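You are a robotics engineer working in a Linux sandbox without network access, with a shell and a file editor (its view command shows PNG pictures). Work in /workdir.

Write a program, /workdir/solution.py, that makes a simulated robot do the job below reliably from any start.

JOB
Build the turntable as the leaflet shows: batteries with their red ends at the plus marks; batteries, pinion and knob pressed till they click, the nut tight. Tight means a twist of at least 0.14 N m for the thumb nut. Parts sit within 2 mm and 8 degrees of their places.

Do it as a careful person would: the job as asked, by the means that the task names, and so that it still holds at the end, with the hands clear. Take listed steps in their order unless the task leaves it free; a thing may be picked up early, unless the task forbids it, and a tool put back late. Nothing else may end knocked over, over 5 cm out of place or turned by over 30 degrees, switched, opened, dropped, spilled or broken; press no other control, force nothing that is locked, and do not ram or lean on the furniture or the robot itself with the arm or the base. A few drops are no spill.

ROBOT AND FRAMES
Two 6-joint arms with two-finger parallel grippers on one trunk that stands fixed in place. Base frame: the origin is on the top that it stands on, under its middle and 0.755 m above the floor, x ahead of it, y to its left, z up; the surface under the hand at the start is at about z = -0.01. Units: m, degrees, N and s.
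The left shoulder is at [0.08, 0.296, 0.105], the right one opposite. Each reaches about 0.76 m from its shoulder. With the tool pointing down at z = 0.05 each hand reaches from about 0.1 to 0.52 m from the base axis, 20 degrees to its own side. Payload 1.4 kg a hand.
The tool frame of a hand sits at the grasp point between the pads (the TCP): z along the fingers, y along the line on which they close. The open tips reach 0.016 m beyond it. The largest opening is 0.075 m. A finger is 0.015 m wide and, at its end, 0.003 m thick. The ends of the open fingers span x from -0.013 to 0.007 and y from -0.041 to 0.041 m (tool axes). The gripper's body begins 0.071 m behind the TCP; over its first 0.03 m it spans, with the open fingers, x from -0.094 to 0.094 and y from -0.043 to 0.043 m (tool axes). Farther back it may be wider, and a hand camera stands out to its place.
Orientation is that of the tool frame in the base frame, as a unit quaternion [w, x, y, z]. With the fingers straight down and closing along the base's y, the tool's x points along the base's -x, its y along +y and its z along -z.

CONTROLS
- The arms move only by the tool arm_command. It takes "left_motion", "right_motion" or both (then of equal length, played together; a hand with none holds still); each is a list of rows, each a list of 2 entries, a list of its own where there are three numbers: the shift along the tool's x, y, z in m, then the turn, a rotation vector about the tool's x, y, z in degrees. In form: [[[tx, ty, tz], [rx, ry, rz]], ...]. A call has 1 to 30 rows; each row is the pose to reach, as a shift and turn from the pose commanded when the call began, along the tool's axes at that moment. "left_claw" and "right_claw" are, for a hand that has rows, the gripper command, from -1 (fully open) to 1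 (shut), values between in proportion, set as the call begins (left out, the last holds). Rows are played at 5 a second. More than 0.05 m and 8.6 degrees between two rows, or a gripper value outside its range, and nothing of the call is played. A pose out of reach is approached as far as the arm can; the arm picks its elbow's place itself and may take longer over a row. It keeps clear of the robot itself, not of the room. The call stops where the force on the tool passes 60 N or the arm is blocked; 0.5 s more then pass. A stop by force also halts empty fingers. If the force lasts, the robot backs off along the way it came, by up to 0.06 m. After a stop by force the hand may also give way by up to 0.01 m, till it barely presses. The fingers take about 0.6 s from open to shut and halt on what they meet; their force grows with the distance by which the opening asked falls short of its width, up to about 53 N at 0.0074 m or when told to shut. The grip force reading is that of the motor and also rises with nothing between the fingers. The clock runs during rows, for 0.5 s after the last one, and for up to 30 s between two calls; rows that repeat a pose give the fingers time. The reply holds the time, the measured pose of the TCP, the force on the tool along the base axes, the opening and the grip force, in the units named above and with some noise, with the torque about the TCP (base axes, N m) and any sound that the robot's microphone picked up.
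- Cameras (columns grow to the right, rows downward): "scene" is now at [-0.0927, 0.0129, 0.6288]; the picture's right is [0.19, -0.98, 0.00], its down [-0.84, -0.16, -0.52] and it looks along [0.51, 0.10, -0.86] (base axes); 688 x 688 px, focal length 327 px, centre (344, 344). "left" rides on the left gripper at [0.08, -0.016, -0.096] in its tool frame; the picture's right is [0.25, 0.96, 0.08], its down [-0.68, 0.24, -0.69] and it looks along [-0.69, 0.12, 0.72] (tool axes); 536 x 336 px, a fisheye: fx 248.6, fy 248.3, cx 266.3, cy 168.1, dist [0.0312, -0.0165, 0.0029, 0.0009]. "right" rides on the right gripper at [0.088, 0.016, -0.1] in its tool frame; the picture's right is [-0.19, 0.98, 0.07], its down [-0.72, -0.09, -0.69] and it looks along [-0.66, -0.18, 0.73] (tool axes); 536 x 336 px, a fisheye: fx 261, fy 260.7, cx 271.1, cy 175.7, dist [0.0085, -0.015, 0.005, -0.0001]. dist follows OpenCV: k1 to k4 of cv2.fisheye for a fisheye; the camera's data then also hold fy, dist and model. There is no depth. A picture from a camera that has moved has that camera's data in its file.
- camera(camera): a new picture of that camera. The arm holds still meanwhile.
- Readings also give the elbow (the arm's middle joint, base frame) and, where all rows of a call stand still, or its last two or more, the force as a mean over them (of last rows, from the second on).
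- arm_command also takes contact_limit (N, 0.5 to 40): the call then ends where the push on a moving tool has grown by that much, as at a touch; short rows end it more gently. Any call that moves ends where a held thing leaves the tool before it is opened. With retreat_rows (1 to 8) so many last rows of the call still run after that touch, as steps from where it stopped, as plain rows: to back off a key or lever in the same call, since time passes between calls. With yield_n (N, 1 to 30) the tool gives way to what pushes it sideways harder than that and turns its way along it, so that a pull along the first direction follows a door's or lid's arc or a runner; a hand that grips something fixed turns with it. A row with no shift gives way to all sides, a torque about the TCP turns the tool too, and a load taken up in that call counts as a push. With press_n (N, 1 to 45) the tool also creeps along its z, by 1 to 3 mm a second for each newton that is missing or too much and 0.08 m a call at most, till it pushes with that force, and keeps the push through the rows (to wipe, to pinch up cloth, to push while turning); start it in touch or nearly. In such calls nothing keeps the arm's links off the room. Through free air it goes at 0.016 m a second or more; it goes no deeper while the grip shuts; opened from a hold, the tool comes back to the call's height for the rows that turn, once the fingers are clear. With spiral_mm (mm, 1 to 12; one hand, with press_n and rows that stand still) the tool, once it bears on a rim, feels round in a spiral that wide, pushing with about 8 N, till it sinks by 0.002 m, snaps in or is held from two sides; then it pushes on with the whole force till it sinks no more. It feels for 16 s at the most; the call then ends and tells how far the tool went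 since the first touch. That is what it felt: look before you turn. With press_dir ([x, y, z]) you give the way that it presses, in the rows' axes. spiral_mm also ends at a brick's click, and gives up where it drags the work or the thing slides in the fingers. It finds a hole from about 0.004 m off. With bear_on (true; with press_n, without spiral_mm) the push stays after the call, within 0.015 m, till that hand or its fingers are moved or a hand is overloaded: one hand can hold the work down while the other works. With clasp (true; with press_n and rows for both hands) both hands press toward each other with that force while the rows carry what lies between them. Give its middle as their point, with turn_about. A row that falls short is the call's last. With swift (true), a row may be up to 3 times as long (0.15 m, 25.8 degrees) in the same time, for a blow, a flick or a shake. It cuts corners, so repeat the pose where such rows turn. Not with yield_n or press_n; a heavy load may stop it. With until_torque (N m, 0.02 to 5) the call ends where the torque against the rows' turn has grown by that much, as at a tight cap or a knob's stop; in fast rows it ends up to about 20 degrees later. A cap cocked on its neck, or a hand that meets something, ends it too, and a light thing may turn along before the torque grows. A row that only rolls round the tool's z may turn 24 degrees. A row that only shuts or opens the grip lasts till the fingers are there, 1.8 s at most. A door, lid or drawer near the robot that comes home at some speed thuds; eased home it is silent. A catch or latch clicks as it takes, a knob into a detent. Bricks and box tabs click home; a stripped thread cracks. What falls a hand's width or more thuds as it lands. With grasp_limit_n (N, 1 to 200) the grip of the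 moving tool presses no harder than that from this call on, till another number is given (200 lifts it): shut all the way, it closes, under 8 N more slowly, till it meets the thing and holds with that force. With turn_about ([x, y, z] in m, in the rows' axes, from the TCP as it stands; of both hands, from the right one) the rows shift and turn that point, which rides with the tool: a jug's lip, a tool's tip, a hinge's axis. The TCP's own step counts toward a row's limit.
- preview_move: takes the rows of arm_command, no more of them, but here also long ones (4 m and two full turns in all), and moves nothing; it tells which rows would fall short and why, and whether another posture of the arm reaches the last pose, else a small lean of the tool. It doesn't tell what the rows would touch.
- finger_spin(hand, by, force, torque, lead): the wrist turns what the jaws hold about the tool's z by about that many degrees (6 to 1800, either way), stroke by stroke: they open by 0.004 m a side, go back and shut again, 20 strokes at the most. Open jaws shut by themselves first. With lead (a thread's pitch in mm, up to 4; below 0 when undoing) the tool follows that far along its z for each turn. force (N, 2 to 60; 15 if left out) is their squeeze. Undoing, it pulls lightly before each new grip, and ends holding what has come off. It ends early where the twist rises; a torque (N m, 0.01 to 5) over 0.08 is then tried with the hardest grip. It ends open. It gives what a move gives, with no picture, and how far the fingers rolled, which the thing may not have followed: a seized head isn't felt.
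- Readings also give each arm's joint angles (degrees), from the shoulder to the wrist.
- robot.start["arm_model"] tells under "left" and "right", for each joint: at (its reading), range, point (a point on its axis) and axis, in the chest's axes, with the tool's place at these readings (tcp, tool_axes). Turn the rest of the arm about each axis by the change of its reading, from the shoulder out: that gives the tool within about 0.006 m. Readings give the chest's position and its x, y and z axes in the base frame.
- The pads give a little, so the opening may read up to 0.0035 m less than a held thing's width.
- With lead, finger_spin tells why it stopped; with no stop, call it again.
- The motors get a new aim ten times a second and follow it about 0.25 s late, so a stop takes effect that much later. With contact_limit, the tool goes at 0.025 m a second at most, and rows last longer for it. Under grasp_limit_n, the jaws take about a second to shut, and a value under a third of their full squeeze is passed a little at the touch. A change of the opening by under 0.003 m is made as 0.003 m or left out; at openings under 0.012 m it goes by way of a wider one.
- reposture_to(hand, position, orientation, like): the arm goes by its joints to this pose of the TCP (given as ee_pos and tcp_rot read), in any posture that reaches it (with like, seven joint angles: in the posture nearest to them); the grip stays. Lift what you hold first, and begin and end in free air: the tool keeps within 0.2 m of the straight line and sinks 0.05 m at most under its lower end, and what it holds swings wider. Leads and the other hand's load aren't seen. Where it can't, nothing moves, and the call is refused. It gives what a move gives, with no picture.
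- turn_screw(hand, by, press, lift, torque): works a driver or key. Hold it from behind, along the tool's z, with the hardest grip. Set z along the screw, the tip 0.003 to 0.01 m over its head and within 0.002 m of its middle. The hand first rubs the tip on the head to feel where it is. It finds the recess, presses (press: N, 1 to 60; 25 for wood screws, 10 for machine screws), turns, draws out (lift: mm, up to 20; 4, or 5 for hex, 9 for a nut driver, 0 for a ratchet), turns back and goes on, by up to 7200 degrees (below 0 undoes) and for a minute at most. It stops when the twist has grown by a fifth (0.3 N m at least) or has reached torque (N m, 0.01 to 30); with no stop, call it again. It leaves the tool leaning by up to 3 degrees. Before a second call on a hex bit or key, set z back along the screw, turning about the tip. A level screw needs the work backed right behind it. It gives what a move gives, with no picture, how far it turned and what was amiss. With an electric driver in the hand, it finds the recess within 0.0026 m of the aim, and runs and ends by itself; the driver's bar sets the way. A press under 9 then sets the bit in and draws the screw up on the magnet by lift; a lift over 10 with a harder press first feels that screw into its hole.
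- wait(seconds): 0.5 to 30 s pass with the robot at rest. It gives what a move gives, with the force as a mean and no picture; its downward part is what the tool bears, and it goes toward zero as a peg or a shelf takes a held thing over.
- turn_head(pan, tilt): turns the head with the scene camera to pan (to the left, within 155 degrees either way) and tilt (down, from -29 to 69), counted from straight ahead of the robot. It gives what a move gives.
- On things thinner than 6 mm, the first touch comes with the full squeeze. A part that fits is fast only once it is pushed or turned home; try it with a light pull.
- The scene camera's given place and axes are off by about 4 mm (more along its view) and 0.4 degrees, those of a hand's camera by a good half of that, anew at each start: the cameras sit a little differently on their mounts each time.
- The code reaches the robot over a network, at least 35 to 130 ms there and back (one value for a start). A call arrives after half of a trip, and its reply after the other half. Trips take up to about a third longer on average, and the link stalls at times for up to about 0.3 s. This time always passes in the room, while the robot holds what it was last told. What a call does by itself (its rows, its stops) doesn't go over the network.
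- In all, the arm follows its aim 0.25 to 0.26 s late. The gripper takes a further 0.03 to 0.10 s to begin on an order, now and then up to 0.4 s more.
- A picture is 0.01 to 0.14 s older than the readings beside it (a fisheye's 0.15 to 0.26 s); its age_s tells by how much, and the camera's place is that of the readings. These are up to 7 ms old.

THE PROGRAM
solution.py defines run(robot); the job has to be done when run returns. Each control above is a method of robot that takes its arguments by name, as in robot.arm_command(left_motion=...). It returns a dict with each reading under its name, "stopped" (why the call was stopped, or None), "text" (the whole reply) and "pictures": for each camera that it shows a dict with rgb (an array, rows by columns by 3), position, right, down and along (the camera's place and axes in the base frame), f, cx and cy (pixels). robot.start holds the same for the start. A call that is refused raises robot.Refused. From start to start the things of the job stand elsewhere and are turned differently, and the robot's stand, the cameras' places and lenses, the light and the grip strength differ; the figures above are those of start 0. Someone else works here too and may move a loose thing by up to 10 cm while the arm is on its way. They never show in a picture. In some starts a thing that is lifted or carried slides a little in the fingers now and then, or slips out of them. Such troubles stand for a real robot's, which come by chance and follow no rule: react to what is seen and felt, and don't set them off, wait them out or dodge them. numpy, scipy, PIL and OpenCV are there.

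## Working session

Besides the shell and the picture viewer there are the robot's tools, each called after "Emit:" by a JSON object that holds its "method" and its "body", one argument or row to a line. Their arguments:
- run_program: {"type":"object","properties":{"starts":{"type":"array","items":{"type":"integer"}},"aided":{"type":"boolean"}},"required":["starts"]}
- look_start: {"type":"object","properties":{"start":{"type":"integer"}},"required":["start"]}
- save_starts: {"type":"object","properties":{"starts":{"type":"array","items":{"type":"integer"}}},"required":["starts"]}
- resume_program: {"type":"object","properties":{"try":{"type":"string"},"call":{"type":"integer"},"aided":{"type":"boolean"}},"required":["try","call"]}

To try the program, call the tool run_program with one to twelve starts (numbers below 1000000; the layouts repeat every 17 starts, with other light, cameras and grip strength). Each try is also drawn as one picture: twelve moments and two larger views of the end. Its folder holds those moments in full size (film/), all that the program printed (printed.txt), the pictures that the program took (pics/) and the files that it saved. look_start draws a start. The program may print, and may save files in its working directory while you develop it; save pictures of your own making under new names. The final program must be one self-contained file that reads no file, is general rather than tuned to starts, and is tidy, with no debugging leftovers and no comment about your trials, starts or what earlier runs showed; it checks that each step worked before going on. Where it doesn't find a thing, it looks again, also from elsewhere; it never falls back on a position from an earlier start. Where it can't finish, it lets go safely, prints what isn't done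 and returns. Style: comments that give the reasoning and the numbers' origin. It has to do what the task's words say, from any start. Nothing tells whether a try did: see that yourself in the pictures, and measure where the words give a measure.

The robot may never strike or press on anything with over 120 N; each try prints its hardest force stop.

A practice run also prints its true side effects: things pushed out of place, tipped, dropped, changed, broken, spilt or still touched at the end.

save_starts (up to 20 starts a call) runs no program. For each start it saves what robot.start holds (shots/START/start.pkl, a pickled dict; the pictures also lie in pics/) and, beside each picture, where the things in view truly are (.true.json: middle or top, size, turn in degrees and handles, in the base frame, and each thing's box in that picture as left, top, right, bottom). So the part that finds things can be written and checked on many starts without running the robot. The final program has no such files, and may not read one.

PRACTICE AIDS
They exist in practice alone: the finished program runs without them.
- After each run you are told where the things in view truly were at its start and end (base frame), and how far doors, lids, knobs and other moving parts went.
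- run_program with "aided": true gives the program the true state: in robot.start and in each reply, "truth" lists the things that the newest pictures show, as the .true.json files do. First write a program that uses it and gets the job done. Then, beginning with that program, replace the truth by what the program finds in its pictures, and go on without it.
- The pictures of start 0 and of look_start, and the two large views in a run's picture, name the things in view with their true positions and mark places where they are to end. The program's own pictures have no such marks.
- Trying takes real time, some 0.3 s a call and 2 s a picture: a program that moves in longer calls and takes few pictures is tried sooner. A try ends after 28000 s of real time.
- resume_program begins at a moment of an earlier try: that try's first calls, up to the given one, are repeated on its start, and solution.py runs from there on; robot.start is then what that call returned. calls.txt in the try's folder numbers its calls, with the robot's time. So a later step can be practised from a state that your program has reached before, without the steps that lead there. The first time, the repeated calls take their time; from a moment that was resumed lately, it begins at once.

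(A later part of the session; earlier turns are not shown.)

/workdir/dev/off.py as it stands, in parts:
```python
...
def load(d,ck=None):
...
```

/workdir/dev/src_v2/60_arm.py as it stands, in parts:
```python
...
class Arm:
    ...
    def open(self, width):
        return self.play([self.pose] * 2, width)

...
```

Emit:
{"method": "run_program", "body": {
  "starts": [268,256,278,305],
  "aided": true
}}

```text
start 268: the program ran to its end; ended at 631 s after 346 calls; force stops 0; side effects: none; picture: runs/072_start268/film.png
truly, at the start (base frame, m): motor middle [0.344, -0.035, 0.01], turned -77.0 degrees; blue gear middle [0.128, 0.507, 0.001], turned -66.0 degrees; red gear middle [0.345, 0.389, 0.011], turned 173.0 degrees; ball post middle [0.244, 0.319, 0.025], turned -162.0 degrees; ball post middle [0.265, 0.433, 0.025], turned -9.0 degrees; ball post middle [0.217, 0.475, 0.001], turned -96.0 degrees; ball post middle [0.222, 0.509, 0.016], turned 165.0 degrees; platter middle [0.369, -0.355, 0.014], turned 26.0 degrees; pinion middle [0.384, -0.019, 0.0], turned -105.0 degrees; battery middle [0.52, -0.041, 0.01], turned -46.0 degrees; battery middle [0.383, -0.105, 0.001], turned -101.0 degrees; battery middle [0.437, -0.096, 0.009], turned 4.0 degrees; thumb nut middle [0.272, -0.438, 0.01], turned -63.0 degrees; speed knob middle [0.148, -0.315, 0.003], turned 85.0 degrees; turntable housing middle [0.341, 0.149, 0.045], turned -96.0 degrees; blue backdrop board middle [0.386, 0.101, 0.003], turned -96.0 degrees
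truly, at the end (base frame, m): motor middle [0.344, -0.035, 0.01], turned -77.0 degrees; blue gear middle [0.128, 0.507, 0.001], turned -66.0 degrees; yellow gear middle [0.377, 0.145, 0.045], turned -145.0 degrees; red gear middle [0.345, 0.389, 0.011], turned 173.0 degrees; ball post middle [0.244, 0.319, 0.025], turned -162.0 degrees; ball post middle [0.265, 0.433, 0.025], turned -9.0 degrees; ball post middle [0.217, 0.475, 0.001], turned -96.0 degrees; ball post middle [0.222, 0.509, 0.016], turned 165.0 degrees; platter middle [0.369, -0.355, 0.014], turned 26.0 degrees; pinion middle [0.384, -0.019, 0.0], turned -105.0 degrees; battery middle [0.52, -0.041, 0.01], turned -46.0 degrees; battery middle [0.383, -0.105, 0.001], turned -101.0 degrees; battery middle [0.437, -0.096, 0.009], turned 4.0 degrees; thumb nut middle [0.24, -0.091, 0.001], turned 160.0 degrees; speed knob middle [0.148, -0.315, 0.003], turned 85.0 degrees; turntable housing middle [0.341, 0.149, 0.045], turned -96.0 degrees
thumb nut 0 -1.0 267
thumb nut 1 1.0 346

start 256: the program ran to its end; ended at 648 s after 359 calls; force stops 0; side effects: none; picture: runs/072_start256/film.png
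truly, at the start (base frame, m): motor middle [0.222, -0.169, 0.017], turned -23.0 degrees; blue gear middle [0.302, 0.289, 0.008], turned 42.0 degrees; yellow gear middle [0.295, 0.52, 0.008], turned 59.0 degrees; red gear middle [0.312, 0.416, 0.01], turned 83.0 degrees; ball post middle [0.241, 0.299, 0.024], turned -21.0 degrees; ball post middle [0.234, 0.343, 0.024], turned 42.0 degrees; ball post middle [0.211, 0.423, 0.024], turned -79.0 degrees; ball post middle [0.16, 0.507, 0.015], turned 77.0 degrees; platter middle [0.431, -0.347, 0.012], turned 42.0 degrees; pinion middle [0.35, -0.031, -0.002], turned 134.0 degrees; battery middle [0.303, -0.424, 0.008], turned 150.0 degrees; battery middle [0.207, -0.356, 0.008], turned -78.0 degrees; battery middle [0.377, -0.17, 0.008], turned -55.0 degrees; thumb nut middle [0.284, -0.314, 0.009], turned 37.0 degrees; speed knob middle [0.247, -0.445, 0.009], turned -131.0 degrees; turntable housing middle [0.33, 0.136, 0.044], turned -90.0 degrees
truly, at the end (base frame, m): motor middle [0.222, -0.169, 0.017], turned -23.0 degrees; blue gear middle [0.302, 0.289, 0.008], turned 42.0 degrees; yellow gear middle [0.366, 0.136, 0.044], turned -32.0 degrees; red gear middle [0.312, 0.416, 0.01], turned 83.0 degrees; ball post middle [0.241, 0.299, 0.024], turned -21.0 degrees; ball post middle [0.234, 0.343, 0.024], turned 42.0 degrees; ball post middle [0.211, 0.423, 0.024], turned -79.0 degrees; ball post middle [0.16, 0.507, 0.015], turned 77.0 degrees; platter middle [0.431, -0.347, 0.012], turned 42.0 degrees; pinion middle [0.35, -0.031, -0.002], turned 134.0 degrees; battery middle [0.303, -0.424, 0.009], turned 150.0 degrees; battery middle [0.207, -0.356, 0.008], turned -78.0 degrees; battery middle [0.377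, -0.17, 0.008], turned -55.0 degrees; thumb nut middle [0.284, -0.314, 0.009], turned 37.0 degrees; speed knob middle [0.239, -0.087, 0.0], turned 120.0 degrees; turntable housing middle [0.33, 0.136, 0.044], turned -90.0 degrees
Trying again, as the yellow gear isn't where it was.
speed knob 0 -1.0 293
speed knob 1 1.0 359

start 278: the program ran to its end; ended at 441 s after 221 calls; force stops 0; side effects: none; picture: runs/072_start278/film.png
truly, at the start (base frame, m): motor middle [0.216, 0.027, 0.007], turned 94.0 degrees; blue gear middle [0.259, 0.613, 0.007], turned 42.0 degrees; yellow gear middle [0.293, 0.357, 0.007], turned -92.0 degrees; red gear middle [0.279, 0.456, 0.009], turned 46.0 degrees; ball post middle [0.191, 0.237, 0.023], turned 133.0 degrees; ball post middle [0.188, 0.439, 0.023], turned -144.0 degrees; ball post middle [0.189, 0.394, 0.023], turned -131.0 degrees; ball post middle [0.186, 0.559, 0.023], turned 111.0 degrees; platter middle [0.448, -0.3, 0.011], turned 122.0 degrees; pinion middle [0.16, -0.129, -0.003], turned 19.0 degrees; battery middle [0.395, -0.056, -0.002], turned 148.0 degrees; battery middle [0.194, -0.298, 0.006], turned 172.0 degrees; battery middle [0.51, 0.019, 0.007], turned 11.0 degrees; thumb nut middle [0.279, -0.349, 0.007], turned 161.0 degrees; speed knob middle [0.473, -0.023, 0.008], turned 135.0 degrees; blue backdrop board middle [0.363, 0.152, 0.0], turned -89.0 degrees
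truly, at the end (base frame, m): motor middle [0.216, 0.027, 0.007], turned 94.0 degrees; blue gear middle [0.259, 0.613, 0.007], turned 42.0 degrees; yellow gear middle [0.348, 0.194, 0.042], turned 167.0 degrees; red gear middle [0.279, 0.456, 0.009], turned 46.0 degrees; ball post middle [0.191, 0.237, 0.023], turned 133.0 degrees; ball post middle [0.188, 0.439, 0.023], turned -144.0 degrees; ball post middle [0.189, 0.394, 0.023], turned -131.0 degrees; ball post middle [0.186, 0.559, 0.023], turned 111.0 degrees; platter middle [0.448, -0.3, 0.011], turned 122.0 degrees; pinion middle [0.16, -0.129, -0.003], turned 19.0 degrees; battery middle [0.395, -0.056, -0.002], turned 148.0 degrees; battery middle [0.194, -0.298, 0.006], turned 172.0 degrees; battery middle [0.51, 0.019, 0.007], turned 11.0 degrees; thumb nut middle [0.279, -0.349, 0.007], turned 161.0 degrees; speed knob middle [0.503, -0.104, 0.008], turned 145.0 degrees; turntable leaflet middle [0.427, 0.516, 0.133], turned -89.0 degrees
the speed knob isn't where it was
speed knob 0 1.0 208
speed knob 1 1.0 221

start 305: the program ran to its end; ended at 607 s after 315 calls; force stops 0; side effects: none; picture: runs/072_start305/film.png
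truly, at the start (base frame, m): motor middle [0.122, -0.14, 0.011], turned -82.0 degrees; blue gear middle [0.124, 0.512, 0.002], turned 112.0 degrees; yellow gear middle [0.291, 0.332, 0.011], turned 89.0 degrees; red gear middle [0.291, 0.421, 0.013], turned -47.0 degrees; ball post middle [0.228, 0.37, 0.027], turned -102.0 degrees; ball post middle [0.248, 0.401, 0.027], turned 25.0 degrees; ball post middle [0.232, 0.443, 0.027], turned 29.0 degrees; ball post middle [0.315, 0.598, 0.027], turned 172.0 degrees; platter middle [0.392, -0.334, 0.015], turned -38.0 degrees; pinion middle [0.219, 0.015, 0.001], turned 175.0 degrees; battery middle [0.411, -0.169, 0.011], turned -72.0 degrees; battery middle [0.453, -0.029, 0.011], turned 65.0 degrees; battery middle [0.461, -0.151, 0.011], turned -167.0 degrees; thumb nut middle [0.211, -0.286, 0.012], turned -65.0 degrees; speed knob middle [0.197, -0.325, 0.012], turned -69.0 degrees; turntable housing middle [0.302, 0.17, 0.047], turned -93.0 degrees
truly, at the end (base frame, m): motor middle [0.122, -0.14, 0.011], turned -82.0 degrees; blue gear middle [0.124, 0.512, 0.002], turned 112.0 degrees; yellow gear middle [0.338, 0.169, 0.047], turned -12.0 degrees; red gear middle [0.291, 0.421, 0.013], turned -47.0 degrees; ball post middle [0.228, 0.37, 0.027], turned -102.0 degrees; ball post middle [0.248, 0.401, 0.027], turned 25.0 degrees; ball post middle [0.232, 0.443, 0.027], turned 29.0 degrees; ball post middle [0.315, 0.598, 0.027], turned 172.0 degrees; platter middle [0.392, -0.334, 0.015], turned -38.0 degrees; pinion middle [0.219, 0.015, 0.001], turned 175.0 degrees; battery middle [0.411, -0.169, 0.011], turned -72.0 degrees; battery middle [0.453, -0.029, 0.011], turned 65.0 degrees; battery middle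 [0.461, -0.151, 0.011], turned -167.0 degrees; thumb nut middle [0.211, -0.286, 0.012], turned -65.0 degrees; speed knob middle [0.14, 0.05, 0.003], turned 152.0 degrees; turntable housing middle [0.302, 0.17, 0.047], turned -93.0 degrees
speed knob 0 -1.0 247
speed knob 1 1.0 315
```

```bash
cd /workdir && cp -r src dev/src_v17 && for s in 268 256 278 305; do echo == $s; sed -n '/CHECKPOINT yellow/,/^SEAT/p' runs/072_start$s/log.txt | grep "^at grasp\|NOTE felt\|^load\|^LOWER\|^SEAT\|TROUBLE\|^loose" | sed 's/  */ /g' | cut -c1-90 | awk '!/^load/||!n++'; done; python dev/build.py; wc -l solution.py; grep -c "log(" solution.py
```

```text
== 268
loose yellow gear [ 3.66 1.78 -0.52] [-0.01 0.05 0.04] 0.67 89 mark 0.63
loose yellow gear [ 0.31 -0.2 -0.79] [ 0.1 -0.05 -0. ] 0.63 107 mark 0.54
at grasp [ 0.82 1.44 -8.58 -0.07 -0.2 -0. ] 0.0
NOTE felt 10.6 2.2
at grasp [-0.24 0.23 -1.51 -0.23 -0.31 0.13] 0.0
load yellow gear [-0.22 0.01 22.31] [-0. 0. -1.] [-0.33 0.01 -0.2 -0.02 0.05 0. ] 0.44 116
LOWER [ 0.69 -0.65 0.75] 3.9 [ 1. -1.2 4.5]
SEAT yellow gear [-0.17 -0.16 -0.28] [-0.51 0.58 -0. ] 0.73 97
== 256
loose yellow gear [ 1.96 3.61 -0.14] [-0.14 -0.15 -0.03] 0.87 84 mark 0.76
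loose yellow gear [0.3 0.24 0.13] [ 0.06 -0.1 -0.04] 0.01 112 mark 0.0
TROUBLE the yellow gear isn't where it was
loose yellow gear [-4.71 1.18 2.1 ] [0.43 0.53 0.53] 0.91 115 mark 0.84
loose yellow gear [ 0.5 -1.35 0.64] [-0.22 -0.07 -0.03] 0.88 138 mark 0.79
at grasp [-3.31 0.79 -2.35 0.22 -0.8 -0.11] 0.0
NOTE felt 2.7 2.6
at grasp [-0.33 1.09 -0.33 0.08 0.22 0.05] 0.0
load yellow gear [ 4.79 -0.08 21.91] [-0.41 -0. -0.91] [ 0.95 -0.08 0.1 0.04 0.1 0. ] 0.66
loose yellow gear [ 0.78 -3.13 1.85] [-0.21 -0.54 -0.12] 0.79 129 mark 0.7
loose yellow gear [-0.23 2.11 -1.34] [ 0.11 0.39 -0.02] 0.81 95 mark 0.76
loose yellow gear [-0.45 -1.56 0.15] [-0.37 -0.11 -0.17] 0.77 110 mark 0.68
at grasp [ 0.28 -0.54 -0.94 -0.01 -0.35 0.01] 0.0
LOWER [ 1.42 -0.67 -1.59] 3.3 [ 3.3 -1.3 3.5]
SEAT yellow gear [ 0.05 0.01 -0.48] [-0.21 1.54 -0. ] 0.75 101
== 278
loose yellow gear [ 0.28 0.25 -0.67] [-0.18 0.46 0. ] 0.76 112 mark 0.64
loose yellow gear [-1.32 -0.28 -0.06] [-0.1 0.22 0.1 ] 0.78 127 mark 0.71
at grasp [ 0.09 -1.73 -4.31 0.43 0.15 0.15] 0.0
NOTE felt 5.5 2.3
at grasp [ 0.06 1.15 -0.09 0.02 -0.19 0.08] 0.0
load yellow gear [-0.43 -0.07 22.26] [-0.01 0. -1. ] [ 0.17 -0.07 -0.69 -0.1 0.33 -0. ] 0.
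LOWER [ 0.41 -0.38 0.31] 4.3 [-0.6 0.2 2.6]
SEAT yellow gear [ 0.18 -0.26 -0.63] [ 0.14 1.24 -0. ] 0.77 115
== 305
loose yellow gear [-0.69 -0.37 -1.05] [-0.22 0.11 0.01] 0.76 96 mark 0.7
loose yellow gear [-0.21 0.39 -0.13] [-0.17 0.09 0. ] 0.75 106 mark 0.67
at grasp [-1.75 -3.75 -4.66 0.32 -0.29 0.02] 0.0
NOTE felt 6.2 2.4
at grasp [ 1.4 -0.28 0.86 0.11 0.21 -0.01] 0.0
load yellow gear [-2.16 0.16 21.29] [ 0. -0. -1.] [ 0.35 0.16 -0.68 0.05 0.19 0. ] 0.72 11
LOWER [-0.03 -0.31 1.18] 4.6 [ 1.1 -1.1 4. ]
SEAT yellow gear [ 0.1 -0.22 -0.18] [-0.07 1.69 -0.01] 0.73 101
undefined set() unused set()
unused in cast {'lying'}
unused in outline {'eye'}
2486 lines
2486 solution.py
4
```

Emit:
{"method": "run_program", "body": {
  "starts": [306,309,293,294,313,297,298,299,302,308,301,322]
}}

```text
start 306: the simulator could not run this start; take another

start 309: the program ran to its end; ended at 1463 s after 982 calls; force stops 0; side effects: none; picture: runs/073_start309/film.png
truly, at the start (base frame, m): motor middle [0.158, -0.159, 0.006], turned 79.0 degrees; blue gear middle [0.303, 0.336, 0.006], turned -69.0 degrees; yellow gear middle [0.29, 0.549, 0.006], turned -67.0 degrees; red gear middle [0.298, 0.402, 0.008], turned 101.0 degrees; ball post middle [0.243, 0.348, 0.022], turned 74.0 degrees; ball post middle [0.22, 0.294, 0.022], turned -37.0 degrees; ball post middle [0.242, 0.428, 0.022], turned 138.0 degrees; ball post middle [0.198, 0.448, 0.022], turned -27.0 degrees; platter middle [0.43, -0.371, 0.01], turned -149.0 degrees; pinion middle [0.196, -0.208, 0.005], turned 2.0 degrees; battery middle [0.188, -0.03, -0.003], turned 109.0 degrees; battery middle [0.378, -0.096, -0.003], turned 170.0 degrees; battery middle [0.372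, -0.033, -0.003], turned -7.0 degrees; thumb nut middle [0.241, -0.414, 0.007], turned -168.0 degrees; speed knob middle [0.426, -0.205, 0.007], turned -69.0 degrees; turntable housing middle [0.313, 0.152, 0.042], turned -91.0 degrees
truly, at the end (base frame, m): platter middle [0.313, 0.152, 0.062], turned 63.0 degrees; thumb nut middle [0.313, 0.152, 0.082], turned 41.0 degrees; speed knob middle [0.227, 0.065, 0.049], turned -103.0 degrees; turntable leaflet middle [0.441, 0.47, 0.132], turned -91.0 degrees; turntable housing middle [0.313, 0.152, 0.042], turned -91.0 degrees; blue backdrop board middle [0.362, 0.109, 0.0], turned -91.0 degrees
The battery has clicked home.
Trying again, as the battery isn't where it was.
Trying again, as stopped in row 5 (right hand): the held thing left the tool; the commanded pose is now the measured one.
Trying again, as the battery has slipped out of the fingers.
The battery has clicked home.
The battery has clicked home.
The motor is in its place.
The pinion has clicked home.
The blue gear is in its place.
The yellow gear is in its place.
The red gear is in its place.
The ball post is in its place.
The ball post is in its place.
The ball post is in its place.
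The ball post is in its place.
The platter is in its place.
The speed knob has clicked home.
The nut holds a twist that reads 0.36 N m.
The thumb nut is in its place.
The turntable is built.

start 293: the simulator could not run this start; take another

start 294: the program ran to its end; ended at 1427 s after 934 calls; force stops 0; side effects: none; picture: runs/073_start294/film.png
truly, at the start (base frame, m): motor middle [0.234, -0.182, 0.019], turned 41.0 degrees; blue gear middle [0.269, 0.332, 0.01], turned 159.0 degrees; yellow gear middle [0.271, 0.554, 0.01], turned -147.0 degrees; red gear middle [0.296, 0.383, 0.011], turned -20.0 degrees; ball post middle [0.206, 0.323, 0.025], turned 130.0 degrees; ball post middle [0.226, 0.352, 0.025], turned -165.0 degrees; ball post middle [0.259, 0.44, 0.025], turned 140.0 degrees; ball post middle [0.328, 0.48, 0.025], turned 90.0 degrees; platter middle [0.41, -0.394, 0.014], turned 140.0 degrees; pinion middle [0.252, -0.007, 0.0], turned -14.0 degrees; battery middle [0.368, -0.1, 0.001], turned 60.0 degrees; battery middle [0.328, -0.006, 0.001], turned -29.0 degrees; battery middle [0.395, -0.037, 0.001], turned 131.0 degrees; thumb nut middle [0.178, -0.287, 0.01], turned -8.0 degrees; speed knob middle [0.161, -0.367, 0.011], turned 166.0 degrees; turntable housing middle [0.307, 0.143, 0.045], turned -94.0 degrees
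truly, at the end (base frame, m): ball post middle [0.246, 0.209, 0.031], turned -11.0 degrees; platter middle [0.307, 0.142, 0.066], turned 150.0 degrees; thumb nut middle [0.308, 0.143, 0.085], turned -112.0 degrees; speed knob middle [0.218, 0.059, 0.053], turned -123.0 degrees; turntable leaflet middle [0.45, 0.454, 0.135], turned -94.0 degrees; turntable housing middle [0.308, 0.143, 0.045], turned -94.0 degrees; blue backdrop board middle [0.354, 0.097, 0.003], turned -94.0 degrees
The battery has clicked home.
The battery has clicked home.
The battery has clicked home.
The motor is in its place.
The pinion has clicked home.
The blue gear is in its place.
The yellow gear is in its place.
The red gear is in its place.
The ball post is in its place.
The ball post is in its place.
The ball post is in its place.
The ball post is in its place.
The platter is in its place.
The speed knob has clicked home.
The nut holds a twist that reads 0.35 N m.
The thumb nut is in its place.
The turntable is built.

start 313: the program ran to its end; ended at 1785 s after 1514 calls; force stops 0; side effects: none; picture: runs/073_start313/film.png
truly, at the start (base frame, m): motor middle [0.215, -0.216, 0.018], turned 179.0 degrees; blue gear middle [0.228, 0.357, 0.009], turned -160.0 degrees; yellow gear middle [0.181, 0.617, 0.009], turned -111.0 degrees; red gear middle [0.218, 0.444, 0.01], turned 118.0 degrees; ball post middle [0.17, 0.446, 0.025], turned -171.0 degrees; ball post middle [0.149, 0.238, 0.025], turned 152.0 degrees; ball post middle [0.172, 0.485, 0.025], turned -135.0 degrees; ball post middle [0.121, 0.629, 0.025], turned -87.0 degrees; platter middle [0.413, -0.301, 0.013], turned 82.0 degrees; pinion middle [0.267, -0.24, 0.008], turned -110.0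 degrees; battery middle [0.495, -0.018, 0.009], turned 96.0 degrees; battery middle [0.205, -0.27, 0.009], turned -140.0 degrees; battery middle [0.449, -0.143, 0.009], turned 174.0 degrees; thumb nut middle [0.372, 0.066, 0.0], turned -132.0 degrees; speed knob middle [0.212, -0.317, 0.01], turned -34.0 degrees; turntable leaflet middle [0.358, 0.538, 0.134], turned -84.0 degrees
truly, at the end (base frame, m): motor middle [0.297, 0.261, 0.024], turned -92.0 degrees; ball post middle [0.329, 0.276, 0.031], turned 77.0 degrees; ball post middle [0.198, 0.262, 0.031], turned -147.0 degrees; ball post middle [0.342, 0.153, 0.031], turned 146.0 degrees; platter middle [0.27, 0.207, 0.065], turned -109.0 degrees; battery middle [0.219, 0.202, 0.02], turned -85.0 degrees; battery middle [0.193, 0.199, 0.019], turned -84.0 degrees; thumb nut middle [0.27, 0.207, 0.084], turned -24.0 degrees; speed knob middle [0.196, 0.11, 0.052], turned 81.0 degrees; turntable leaflet middle [0.358, 0.538, 0.134], turned -84.0 degrees; turntable housing middle [0.27, 0.207, 0.045], turned -84.0 degrees; blue backdrop board middle [0.324, 0.17, 0.002], turned -84.0 degrees
The battery has clicked home.
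The battery has clicked home.
Trying again, as the battery isn't where it was.
Trying again, as the battery leaves the hand less room than it seemed.
The battery has clicked home.
The motor is in its place.
The pinion has clicked home.
The blue gear is in its place.
The yellow gear is in its place.
The red gear is in its place.
The ball post is in its place.
The ball post is in its place.
The ball post is in its place.
Trying again, as the ball post leaves the hand less room than it seemed.
The ball post is in its place.
The platter is in its place.
The speed knob has clicked home.
The nut holds a twist that reads 0.45 N m.
The thumb nut is in its place.
The turntable is built.

start 297: the program ran to its end; ended at 1513 s after 970 calls; force stops 0; side effects: none; picture: runs/073_start297/film.png
truly, at the start (base frame, m): motor middle [0.184, -0.146, 0.015], turned -137.0 degrees; blue gear middle [0.292, 0.321, 0.006], turned -135.0 degrees; yellow gear middle [0.316, 0.534, 0.006], turned 114.0 degrees; red gear middle [0.31, 0.433, 0.008], turned -58.0 degrees; ball post middle [0.238, 0.329, 0.022], turned 26.0 degrees; ball post middle [0.249, 0.431, 0.022], turned 50.0 degrees; ball post middle [0.204, 0.197, 0.022], turned 11.0 degrees; ball post middle [0.23, 0.55, 0.022], turned -145.0 degrees; platter middle [0.407, -0.337, 0.01], turned 22.0 degrees; pinion middle [0.274, -0.059, -0.004], turned 90.0 degrees; battery middle [0.482, -0.112, 0.006], turned -27.0 degrees; battery middle [0.15, -0.264, 0.004], turned 4.0 degrees; battery middle [0.496, -0.05, 0.006], turned -173.0 degrees; thumb nut middle [0.391, -0.089, -0.002], turned -102.0 degrees; speed knob middle [0.385, 0.0, -0.002], turned 96.0 degrees; turntable housing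 middle [0.316, 0.161, 0.042], turned -94.0 degrees
truly, at the end (base frame, m): motor middle [0.352, 0.209, 0.021], turned -66.0 degrees; ball post middle [0.387, 0.218, 0.028], turned -38.0 degrees; ball post middle [0.254, 0.227, 0.028], turned 175.0 degrees; ball post middle [0.246, 0.104, 0.028], turned 121.0 degrees; platter middle [0.316, 0.16, 0.062], turned 62.0 degrees; pinion middle [0.352, 0.209, 0.034], turned 101.0 degrees; battery middle [0.264, 0.164, 0.016], turned -94.0 degrees; battery middle [0.29, 0.162, 0.017], turned -94.0 degrees; thumb nut middle [0.316, 0.161, 0.082], turned 125.0 degrees; speed knob middle [0.226, 0.078, 0.049], turned 108.0 degrees; turntable leaflet middle [0.461, 0.471, 0.132], turned -94.0 degrees; turntable housing middle [0.316, 0.161, 0.042], turned -94.0 degrees; blue backdrop board middle [0.363, 0.114, 0.0], turned -94.0 degrees; carton leaflet middle [0.225, -0.326, -0.212], turned 176.0 degrees
The battery has clicked home.
The battery has clicked home.
The battery has clicked home.
The motor is in its place.
The pinion has clicked home.
The blue gear is in its place.
The yellow gear is in its place.
The red gear is in its place.
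The ball post is in its place.
The ball post is in its place.
The ball post is in its place.
The ball post is in its place.
The platter is in its place.
Trying again, as the speed knob isn't where it was.
The speed knob has clicked home.
The nut holds a twist that reads 0.44 N m.
The thumb nut is in its place.
The turntable is built.

start 298: the program ran to its end; ended at 1461 s after 942 calls; force stops 0; side effects: none; picture: runs/073_start298/film.png
truly, at the start (base frame, m): motor middle [0.332, 0.054, 0.01], turned -10.0 degrees; blue gear middle [0.172, 0.65, 0.01], turned 82.0 degrees; yellow gear middle [0.253, 0.368, 0.01], turned -70.0 degrees; red gear middle [0.246, 0.456, 0.011], turned 31.0 degrees; ball post middle [0.182, 0.372, 0.025], turned 116.0 degrees; ball post middle [0.176, 0.437, 0.025], turned 128.0 degrees; ball post middle [0.162, 0.482, 0.025], turned 65.0 degrees; ball post middle [0.183, 0.603, 0.025], turned -11.0 degrees; platter middle [0.43, -0.292, 0.014], turned 24.0 degrees; pinion middle [0.324, -0.13, 0.009], turned -8.0 degrees; battery middle [0.487, 0.024, 0.01], turned 4.0 degrees; battery middle [0.397, -0.064, 0.007], turned -86.0 degrees; battery middle [0.357, -0.018, 0.001], turned -98.0 degrees; thumb nut middle [0.231, -0.346, 0.01], turned 97.0 degrees; speed knob middle [0.236, -0.252, 0.011], turned -7.0 degrees; turntable leaflet middle [0.381, 0.547, 0.135], turned -85.0 degrees
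truly, at the end (base frame, m): ball post middle [0.223, 0.153, 0.031], turned -27.0 degrees; platter middle [0.284, 0.219, 0.066], turned -109.0 degrees; battery middle [0.207, 0.214, 0.02], turned -86.0 degrees; thumb nut middle [0.285, 0.219, 0.085], turned -78.0 degrees; speed knob middle [0.207, 0.125, 0.053], turned 44.0 degrees; turntable leaflet middle [0.381, 0.547, 0.135], turned -85.0 degrees; turntable housing middle [0.285, 0.219, 0.045], turned -86.0 degrees; blue backdrop board middle [0.338, 0.18, 0.003], turned -85.0 degrees
The battery has clicked home.
The battery has clicked home.
The battery has clicked home.
The motor is in its place.
The pinion has clicked home.
The blue gear is in its place.
The yellow gear is in its place.
The red gear is in its place.
The ball post is in its place.
The ball post is in its place.
The ball post is in its place.
The ball post is in its place.
The platter is in its place.
The speed knob has clicked home.
The nut holds a twist that reads 0.37 N m.
The thumb nut is in its place.
The turntable is built.

start 299: the program ran to its end; ended at 1438 s after 1035 calls; force stops 0; side effects: none; picture: runs/073_start299/film.png
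truly, at the start (base frame, m): motor middle [0.294, -0.146, 0.016], turned -113.0 degrees; blue gear middle [0.302, 0.33, 0.007], turned -14.0 degrees; yellow gear middle [0.293, 0.546, 0.007], turned -52.0 degrees; red gear middle [0.313, 0.43, 0.008], turned 46.0 degrees; ball post middle [0.257, 0.377, 0.022], turned 147.0 degrees; ball post middle [0.216, 0.421, 0.022], turned 39.0 degrees; ball post middle [0.244, 0.434, 0.022], turned -28.0 degrees; ball post middle [0.225, 0.526, 0.022], turned -35.0 degrees; platter middle [0.389, -0.34, 0.011], turned -152.0 degrees; battery middle [0.494, -0.058, 0.007], turned 80.0 degrees; battery middle [0.2, -0.345, 0.007], turned 102.0 degrees; battery middle [0.442, -0.004, 0.007], turned -119.0 degrees; thumb nut middle [0.159, -0.359, 0.007], turned -18.0 degrees; speed knob middle [0.182, -0.279, 0.008], turned 125.0 degrees; turntable leaflet middle [0.457, 0.49, 0.132], turned -94.0 degrees; turntable housing middle [0.314, 0.179, 0.042], turned -94.0 degrees
truly, at the end (base frame, m): motor middle [0.35, 0.228, 0.022], turned 170.0 degrees; ball post middle [0.384, 0.237, 0.028], turned 96.0 degrees; ball post middle [0.252, 0.245, 0.028], turned -106.0 degrees; platter middle [0.315, 0.18, 0.063], turned 62.0 degrees; battery middle [0.263, 0.182, 0.017], turned -93.0 degrees; battery middle [0.289, 0.181, 0.017], turned -94.0 degrees; thumb nut middle [0.314, 0.179, 0.082], turned 134.0 degrees; speed knob middle [0.225, 0.096, 0.05], turned 127.0 degrees; turntable leaflet middle [0.457, 0.491, 0.132], turned -94.0 degrees; turntable housing middle [0.314, 0.179, 0.042], turned -94.0 degrees; blue backdrop board middle [0.361, 0.133, 0.0], turned -94.0 degrees; carton leaflet middle [0.225, -0.308,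 -0.212], turned 176.0 degrees
Trying again, as the battery isn't where it was.
The battery has clicked home.
The battery has clicked home.
The battery has clicked home.
The motor is in its place.
The pinion has clicked home.
The blue gear is in its place.
The yellow gear is in its place.
The red gear is in its place.
The ball post is in its place.
The ball post is in its place.
The ball post is in its place.
The ball post is in its place.
The platter is in its place.
The speed knob has clicked home.
The nut holds a twist that reads 0.41 N m.
The thumb nut is in its place.
The turntable is built.

start 302: the program ran to its end; ended at 1611 s after 1073 calls; force stops 0; side effects: none; picture: runs/073_start302/film.png
truly, at the start (base frame, m): motor middle [0.344, -0.035, 0.01], turned -77.0 degrees; blue gear middle [0.128, 0.507, 0.001], turned -66.0 degrees; yellow gear middle [0.205, 0.004, 0.001], turned 178.0 degrees; red gear middle [0.345, 0.389, 0.011], turned 173.0 degrees; ball post middle [0.244, 0.319, 0.025], turned -162.0 degrees; ball post middle [0.265, 0.433, 0.025], turned -9.0 degrees; ball post middle [0.221, 0.474, 0.001], turned -96.0 degrees; ball post middle [0.222, 0.509, 0.016], turned 165.0 degrees; platter middle [0.369, -0.355, 0.014], turned 26.0 degrees; pinion middle [0.384, -0.019, 0.0], turned -105.0 degrees; battery middle [0.52, -0.041, 0.01], turned -46.0 degrees; battery middle [0.383, -0.105, 0.001], turned -101.0 degrees; battery middle [0.437, -0.096, 0.009], turned 4.0 degrees; thumb nut middle [0.272, -0.438, 0.01], turned -63.0 degrees; turntable housing middle [0.341, 0.149, 0.045], turned -96.0 degrees; blue backdrop board middle [0.386, 0.101, 0.003], turned -96.0 degrees
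truly, at the end (base frame, m): motor middle [0.379, 0.195, 0.025], turned -88.0 degrees; blue gear middle [0.39, 0.171, 0.039], turned -166.0 degrees; ball post middle [0.413, 0.204, 0.031], turned 139.0 degrees; ball post middle [0.282, 0.217, 0.031], turned -158.0 degrees; platter middle [0.342, 0.149, 0.066], turned 150.0 degrees; pinion middle [0.379, 0.195, 0.037], turned -54.0 degrees; battery middle [0.263, 0.157, 0.02], turned -96.0 degrees; battery middle [0.289, 0.154, 0.02], turned -96.0 degrees; battery middle [0.315, 0.151, 0.02], turned -96.0 degrees; thumb nut middle [0.341, 0.149, 0.085], turned -116.0 degrees; speed knob middle [0.248, 0.069, 0.053], turned 48.0 degrees; turntable leaflet middle [0.496, 0.454, 0.135], turned -96.0 degrees; turntable housing middle [0.341, 0.149, 0.045], turned -96.0 degrees; blue backdrop board middle [0.386, 0.101, 0.003], turned -96.0 degrees
The battery has clicked home.
The battery has clicked home.
The battery has clicked home.
The motor is in its place.
The pinion has clicked home.
The blue gear is in its place.
The yellow gear is in its place.
The red gear is in its place.
The ball post is in its place.
The ball post is in its place.
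The ball post is in its place.
The ball post is in its place.
The platter is in its place.
The speed knob has clicked home.
The nut holds a twist that reads 0.35 N m.
The thumb nut is in its place.
The turntable is built.

start 308: the simulator could not run this start; take another

start 301: the program ran to its end; ended at 4407 s after 6464 calls; force stops 0; side effects: none; picture: runs/073_start301/film.png
truly, at the start (base frame, m): motor middle [0.232, 0.018, 0.008], turned -53.0 degrees; blue gear middle [0.25, 0.589, 0.008], turned 155.0 degrees; yellow gear middle [0.21, 0.385, 0.008], turned -78.0 degrees; red gear middle [0.248, 0.45, 0.01], turned -14.0 degrees; ball post middle [0.114, 0.186, 0.0], turned -95.0 degrees; ball post middle [0.229, 0.511, 0.024], turned 20.0 degrees; ball post middle [0.173, 0.447, 0.024], turned 170.0 degrees; ball post middle [0.173, 0.541, 0.024], turned 88.0 degrees; platter middle [0.334, -0.337, 0.012], turned -12.0 degrees; pinion middle [0.153, -0.024, -0.002], turned 144.0 degrees; battery middle [0.438, -0.131, 0.008], turned 113.0 degrees; battery middle [0.297, -0.059, -0.001], turned 17.0 degrees; battery middle [0.4, -0.035, 0.008], turned 85.0 degrees; thumb nut middle [0.119, -0.354, 0.008], turned 0.0 degrees; speed knob middle [0.161, -0.237, 0.009], turned 60.0 degrees; turntable leaflet middle [0.406, 0.506, 0.133], turned -93.0 degrees
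truly, at the end (base frame, m): motor middle [0.302, 0.241, 0.023], turned -49.0 degrees; blue gear middle [0.315, 0.217, 0.037], turned 66.0 degrees; yellow gear middle [0.304, 0.19, 0.043], turned -143.0 degrees; red gear middle [0.268, 0.192, 0.054], turned -117.0 degrees; ball post middle [0.128, 0.018, 0.0], turned -108.0 degrees; ball post middle [0.33, 0.127, 0.03], turned -59.0 degrees; ball post middle [0.336, 0.251, 0.03], turned 77.0 degrees; ball post middle [0.199, 0.133, 0.03], turned -14.0 degrees; platter middle [0.334, -0.337, 0.012], turned -12.0 degrees; pinion middle [0.302, 0.241, 0.035], turned 123.0 degrees; battery middle [0.19, 0.196, 0.018], turned -93.0 degrees; battery middle [0.242, 0.193, 0.018], turned -93.0 degrees; battery middle [0.216, 0.194, 0.018], turned -92.0 degrees; thumb nut middle [0.119, -0.354, 0.008], turned 0.0 degrees; speed knob middle [0.161, -0.237, 0.009], turned 60.0 degrees; turntable leaflet middle [0.406, 0.506, 0.133], turned -93.0 degrees
The battery has clicked home.
The battery has clicked home.
The battery has clicked home.
The motor is in its place.
Trying again, as the pinion isn't where it was.
The pinion has clicked home.
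The blue gear is in its place.
The yellow gear is in its place.
The red gear is in its place.
The ball post is in its place.
The ball post is in its place.
The ball post is in its place.
Trying again, as the ball post isn't where it was.
Trying again, as there is no free way for the hand.
Trying again, as there is no free way for the hand.
Trying again, as there is no free way for the hand.
Trying again, as there is no free way for the hand.
Trying again, as there is no free way for the hand.
Trying again, as there is no free way for the hand.
Trying again, as there is no free way for the hand.
Trying again, as there is no free way for the hand.
Trying again, as there is no free way for the hand.
Trying again, as there is no free way for the hand.
Trying again, as there is no free way for the hand.
Trying again, as there is no free way for the hand.
Trying again, as there is no free way for the hand.
Trying again, as there is no free way for the hand.
Stopped, as the ball post doesn't get into its place. Not built in: ball post, platter, speed knob, thumb nut

start 322: the program ran to its end; ended at 1585 s after 1076 calls; force stops 1, the hardest at 60 N; side effects: none; picture: runs/073_start322/film.png
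truly, at the start (base frame, m): motor middle [0.122, -0.14, 0.011], turned -82.0 degrees; blue gear middle [0.124, 0.512, 0.002], turned 112.0 degrees; yellow gear middle [0.291, 0.332, 0.011], turned 89.0 degrees; red gear middle [0.291, 0.421, 0.013], turned -47.0 degrees; ball post middle [0.228, 0.37, 0.027], turned -102.0 degrees; ball post middle [0.248, 0.401, 0.027], turned 25.0 degrees; ball post middle [0.232, 0.443, 0.027], turned 29.0 degrees; ball post middle [0.315, 0.598, 0.027], turned 172.0 degrees; platter middle [0.392, -0.334, 0.015], turned -38.0 degrees; pinion middle [0.219, 0.015, 0.001], turned 175.0 degrees; battery middle [0.411, -0.169, 0.011], turned -72.0 degrees; battery middle [0.453, -0.029, 0.011], turned 65.0 degrees; battery middle [0.461, -0.151, 0.011], turned -167.0 degrees; thumb nut middle [0.211, -0.286, 0.012], turned -65.0 degrees; speed knob middle [0.197, -0.325, 0.012], turned -69.0 degrees; turntable housing middle [0.302, 0.17, 0.047], turned -93.0 degrees
truly, at the end (base frame, m): ball post middle [0.238, 0.235, 0.033], turned 92.0 degrees; platter middle [0.301, 0.17, 0.067], turned 153.0 degrees; thumb nut middle [0.302, 0.17, 0.087], turned 103.0 degrees; speed knob middle [0.214, 0.085, 0.054], turned -57.0 degrees; turntable leaflet middle [0.439, 0.484, 0.137], turned -93.0 degrees; turntable housing middle [0.302, 0.17, 0.047], turned -93.0 degrees; blue backdrop board middle [0.35, 0.125, 0.005], turned -93.0 degrees
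The battery has clicked home.
The battery has clicked home.
The battery has clicked home.
The motor is in its place.
Trying again, as stopped in row 3 (left hand): the force on the tool passed its limit at 60 N (the readings are from after the stop); the commanded pose is now the measured one.
Trying again, as the pinion may be the wrong way up.
The pinion has clicked home.
The blue gear is in its place.
The yellow gear is in its place.
The red gear is in its place.
The ball post is in its place.
The ball post is in its place.
The ball post is in its place.
The ball post is in its place.
The platter is in its place.
The speed knob has clicked home.
The nut holds a twist that reads 0.35 N m.
The thumb nut is in its place.
The turntable is built.
```

```bash
cd /workdir && cp solution.py dev/tidy_073.py && ls runs/073_start301 && ls runs/073_start301/pics | wc -l && sed -n '700,703p' runs/073_start301/calls.txt | cut -c1-300; awk '{print $0}' runs/073_start301/calls.txt | grep -v preview | wc -l; ls runs/073_start301/pics | tail -4; grep -n -i "60 N\|force" runs/073_start322/calls.txt | cut -c1-250 | head -3
```

```text
calls.txt
film
film.png
pics
printed.txt
solution.py
412
700 1070.2 s arm_command
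701 1071.2 s arm_command
702 1072.3 s arm_command
703 1073.3 s arm_command
2892
778_left.json
778_left.png
782_right.json
782_right.png
```

View /workdir/runs/073_start301/film.png

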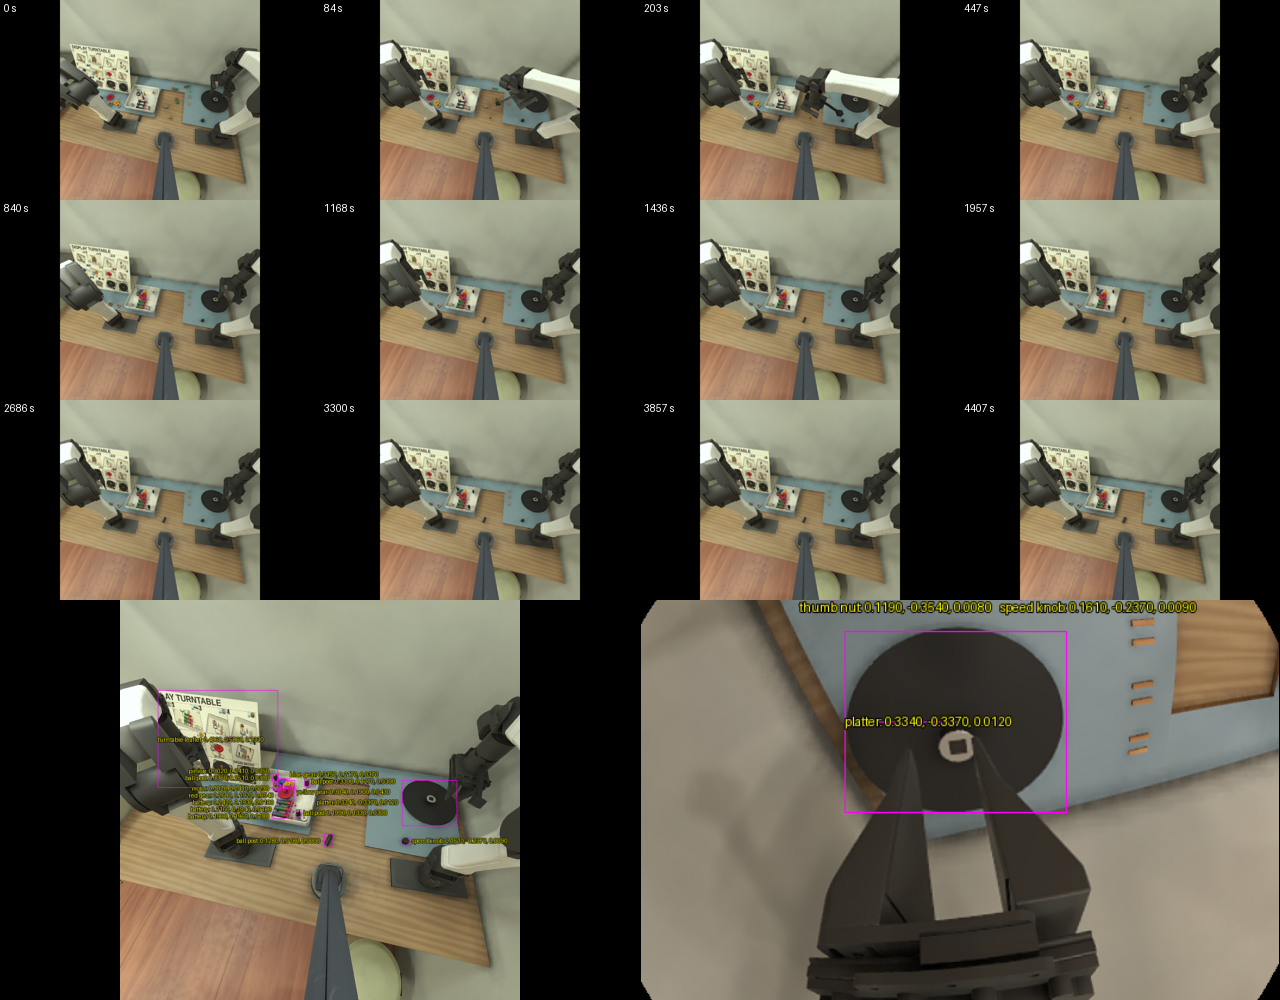

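```bash
cd /workdir && sed -n '640,800p' runs/073_start301/calls.txt | awk '{if($4!=p){printf "%s:%s ",$1,substr($4,1,3)};p=$4}'; echo; python - <<'E'
import glob,cv2,numpy as np,json
fs=sorted(glob.glob('runs/073_start301/pics/*.png'),key=lambda f:int(f.split('/')[-1].split('_')[0]))[-24:]
ims=[]
for f in fs:
    im=cv2.resize(cv2.imread(f),(335,210),interpolation=cv2.INTER_AREA);j=json.load(open(f[:-3]+'json'))
    cv2.putText(im,f.split('/')[-1][:-4]+str(np.round(np.array(j['position'])*1e3).astype(int)),(2,12),0,.4,(0,255,255));ims.append(im)
cv2.imwrite('/tmp/a.png',np.vstack([np.hstack(ims[k:k+4]) for k in range(0,24,4)]))
E
```

```text
640:pre 647:arm 648:pre 650:arm 651:pre 652:arm 653:pre 656:arm 657:pre 658:arm 659:cam 660:arm 661:cam 662:arm 665:cam 666:arm 668:cam 669:pre 670:arm 671:cam 672:arm 678:cam 679:arm 680:pre 681:arm 682:cam 683:arm 684:cam 685:arm 690:cam 691:arm 696:cam 697:arm 707:cam 708:pre 709:arm 710:cam 711:arm 717:cam 718:arm 720:cam 721:arm 722:cam 723:arm 724:cam 725:arm 726:cam 727:arm 729:cam 730:arm 732:pre 734:arm 735:pre 736:arm 737:pre 743:arm 744:pre 746:arm 747:pre 750:arm 751:pre 752:arm 753:pre 754:arm 755:pre 756:arm 757:pre 758:arm 759:pre 760:arm 761:pre 762:arm 763:pre 764:arm 765:pre 766:arm 767:pre 769:arm 770:pre 772:arm 773:pre 774:arm 775:pre 776:arm 777:pre 778:arm 779:pre 780:arm 781:pre 783:arm 784:pre 785:arm 786:pre 787:arm 788:pre 789:arm 790:pre 793:arm 794:pre 797:arm 798:pre 799:arm 800:pre 
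```

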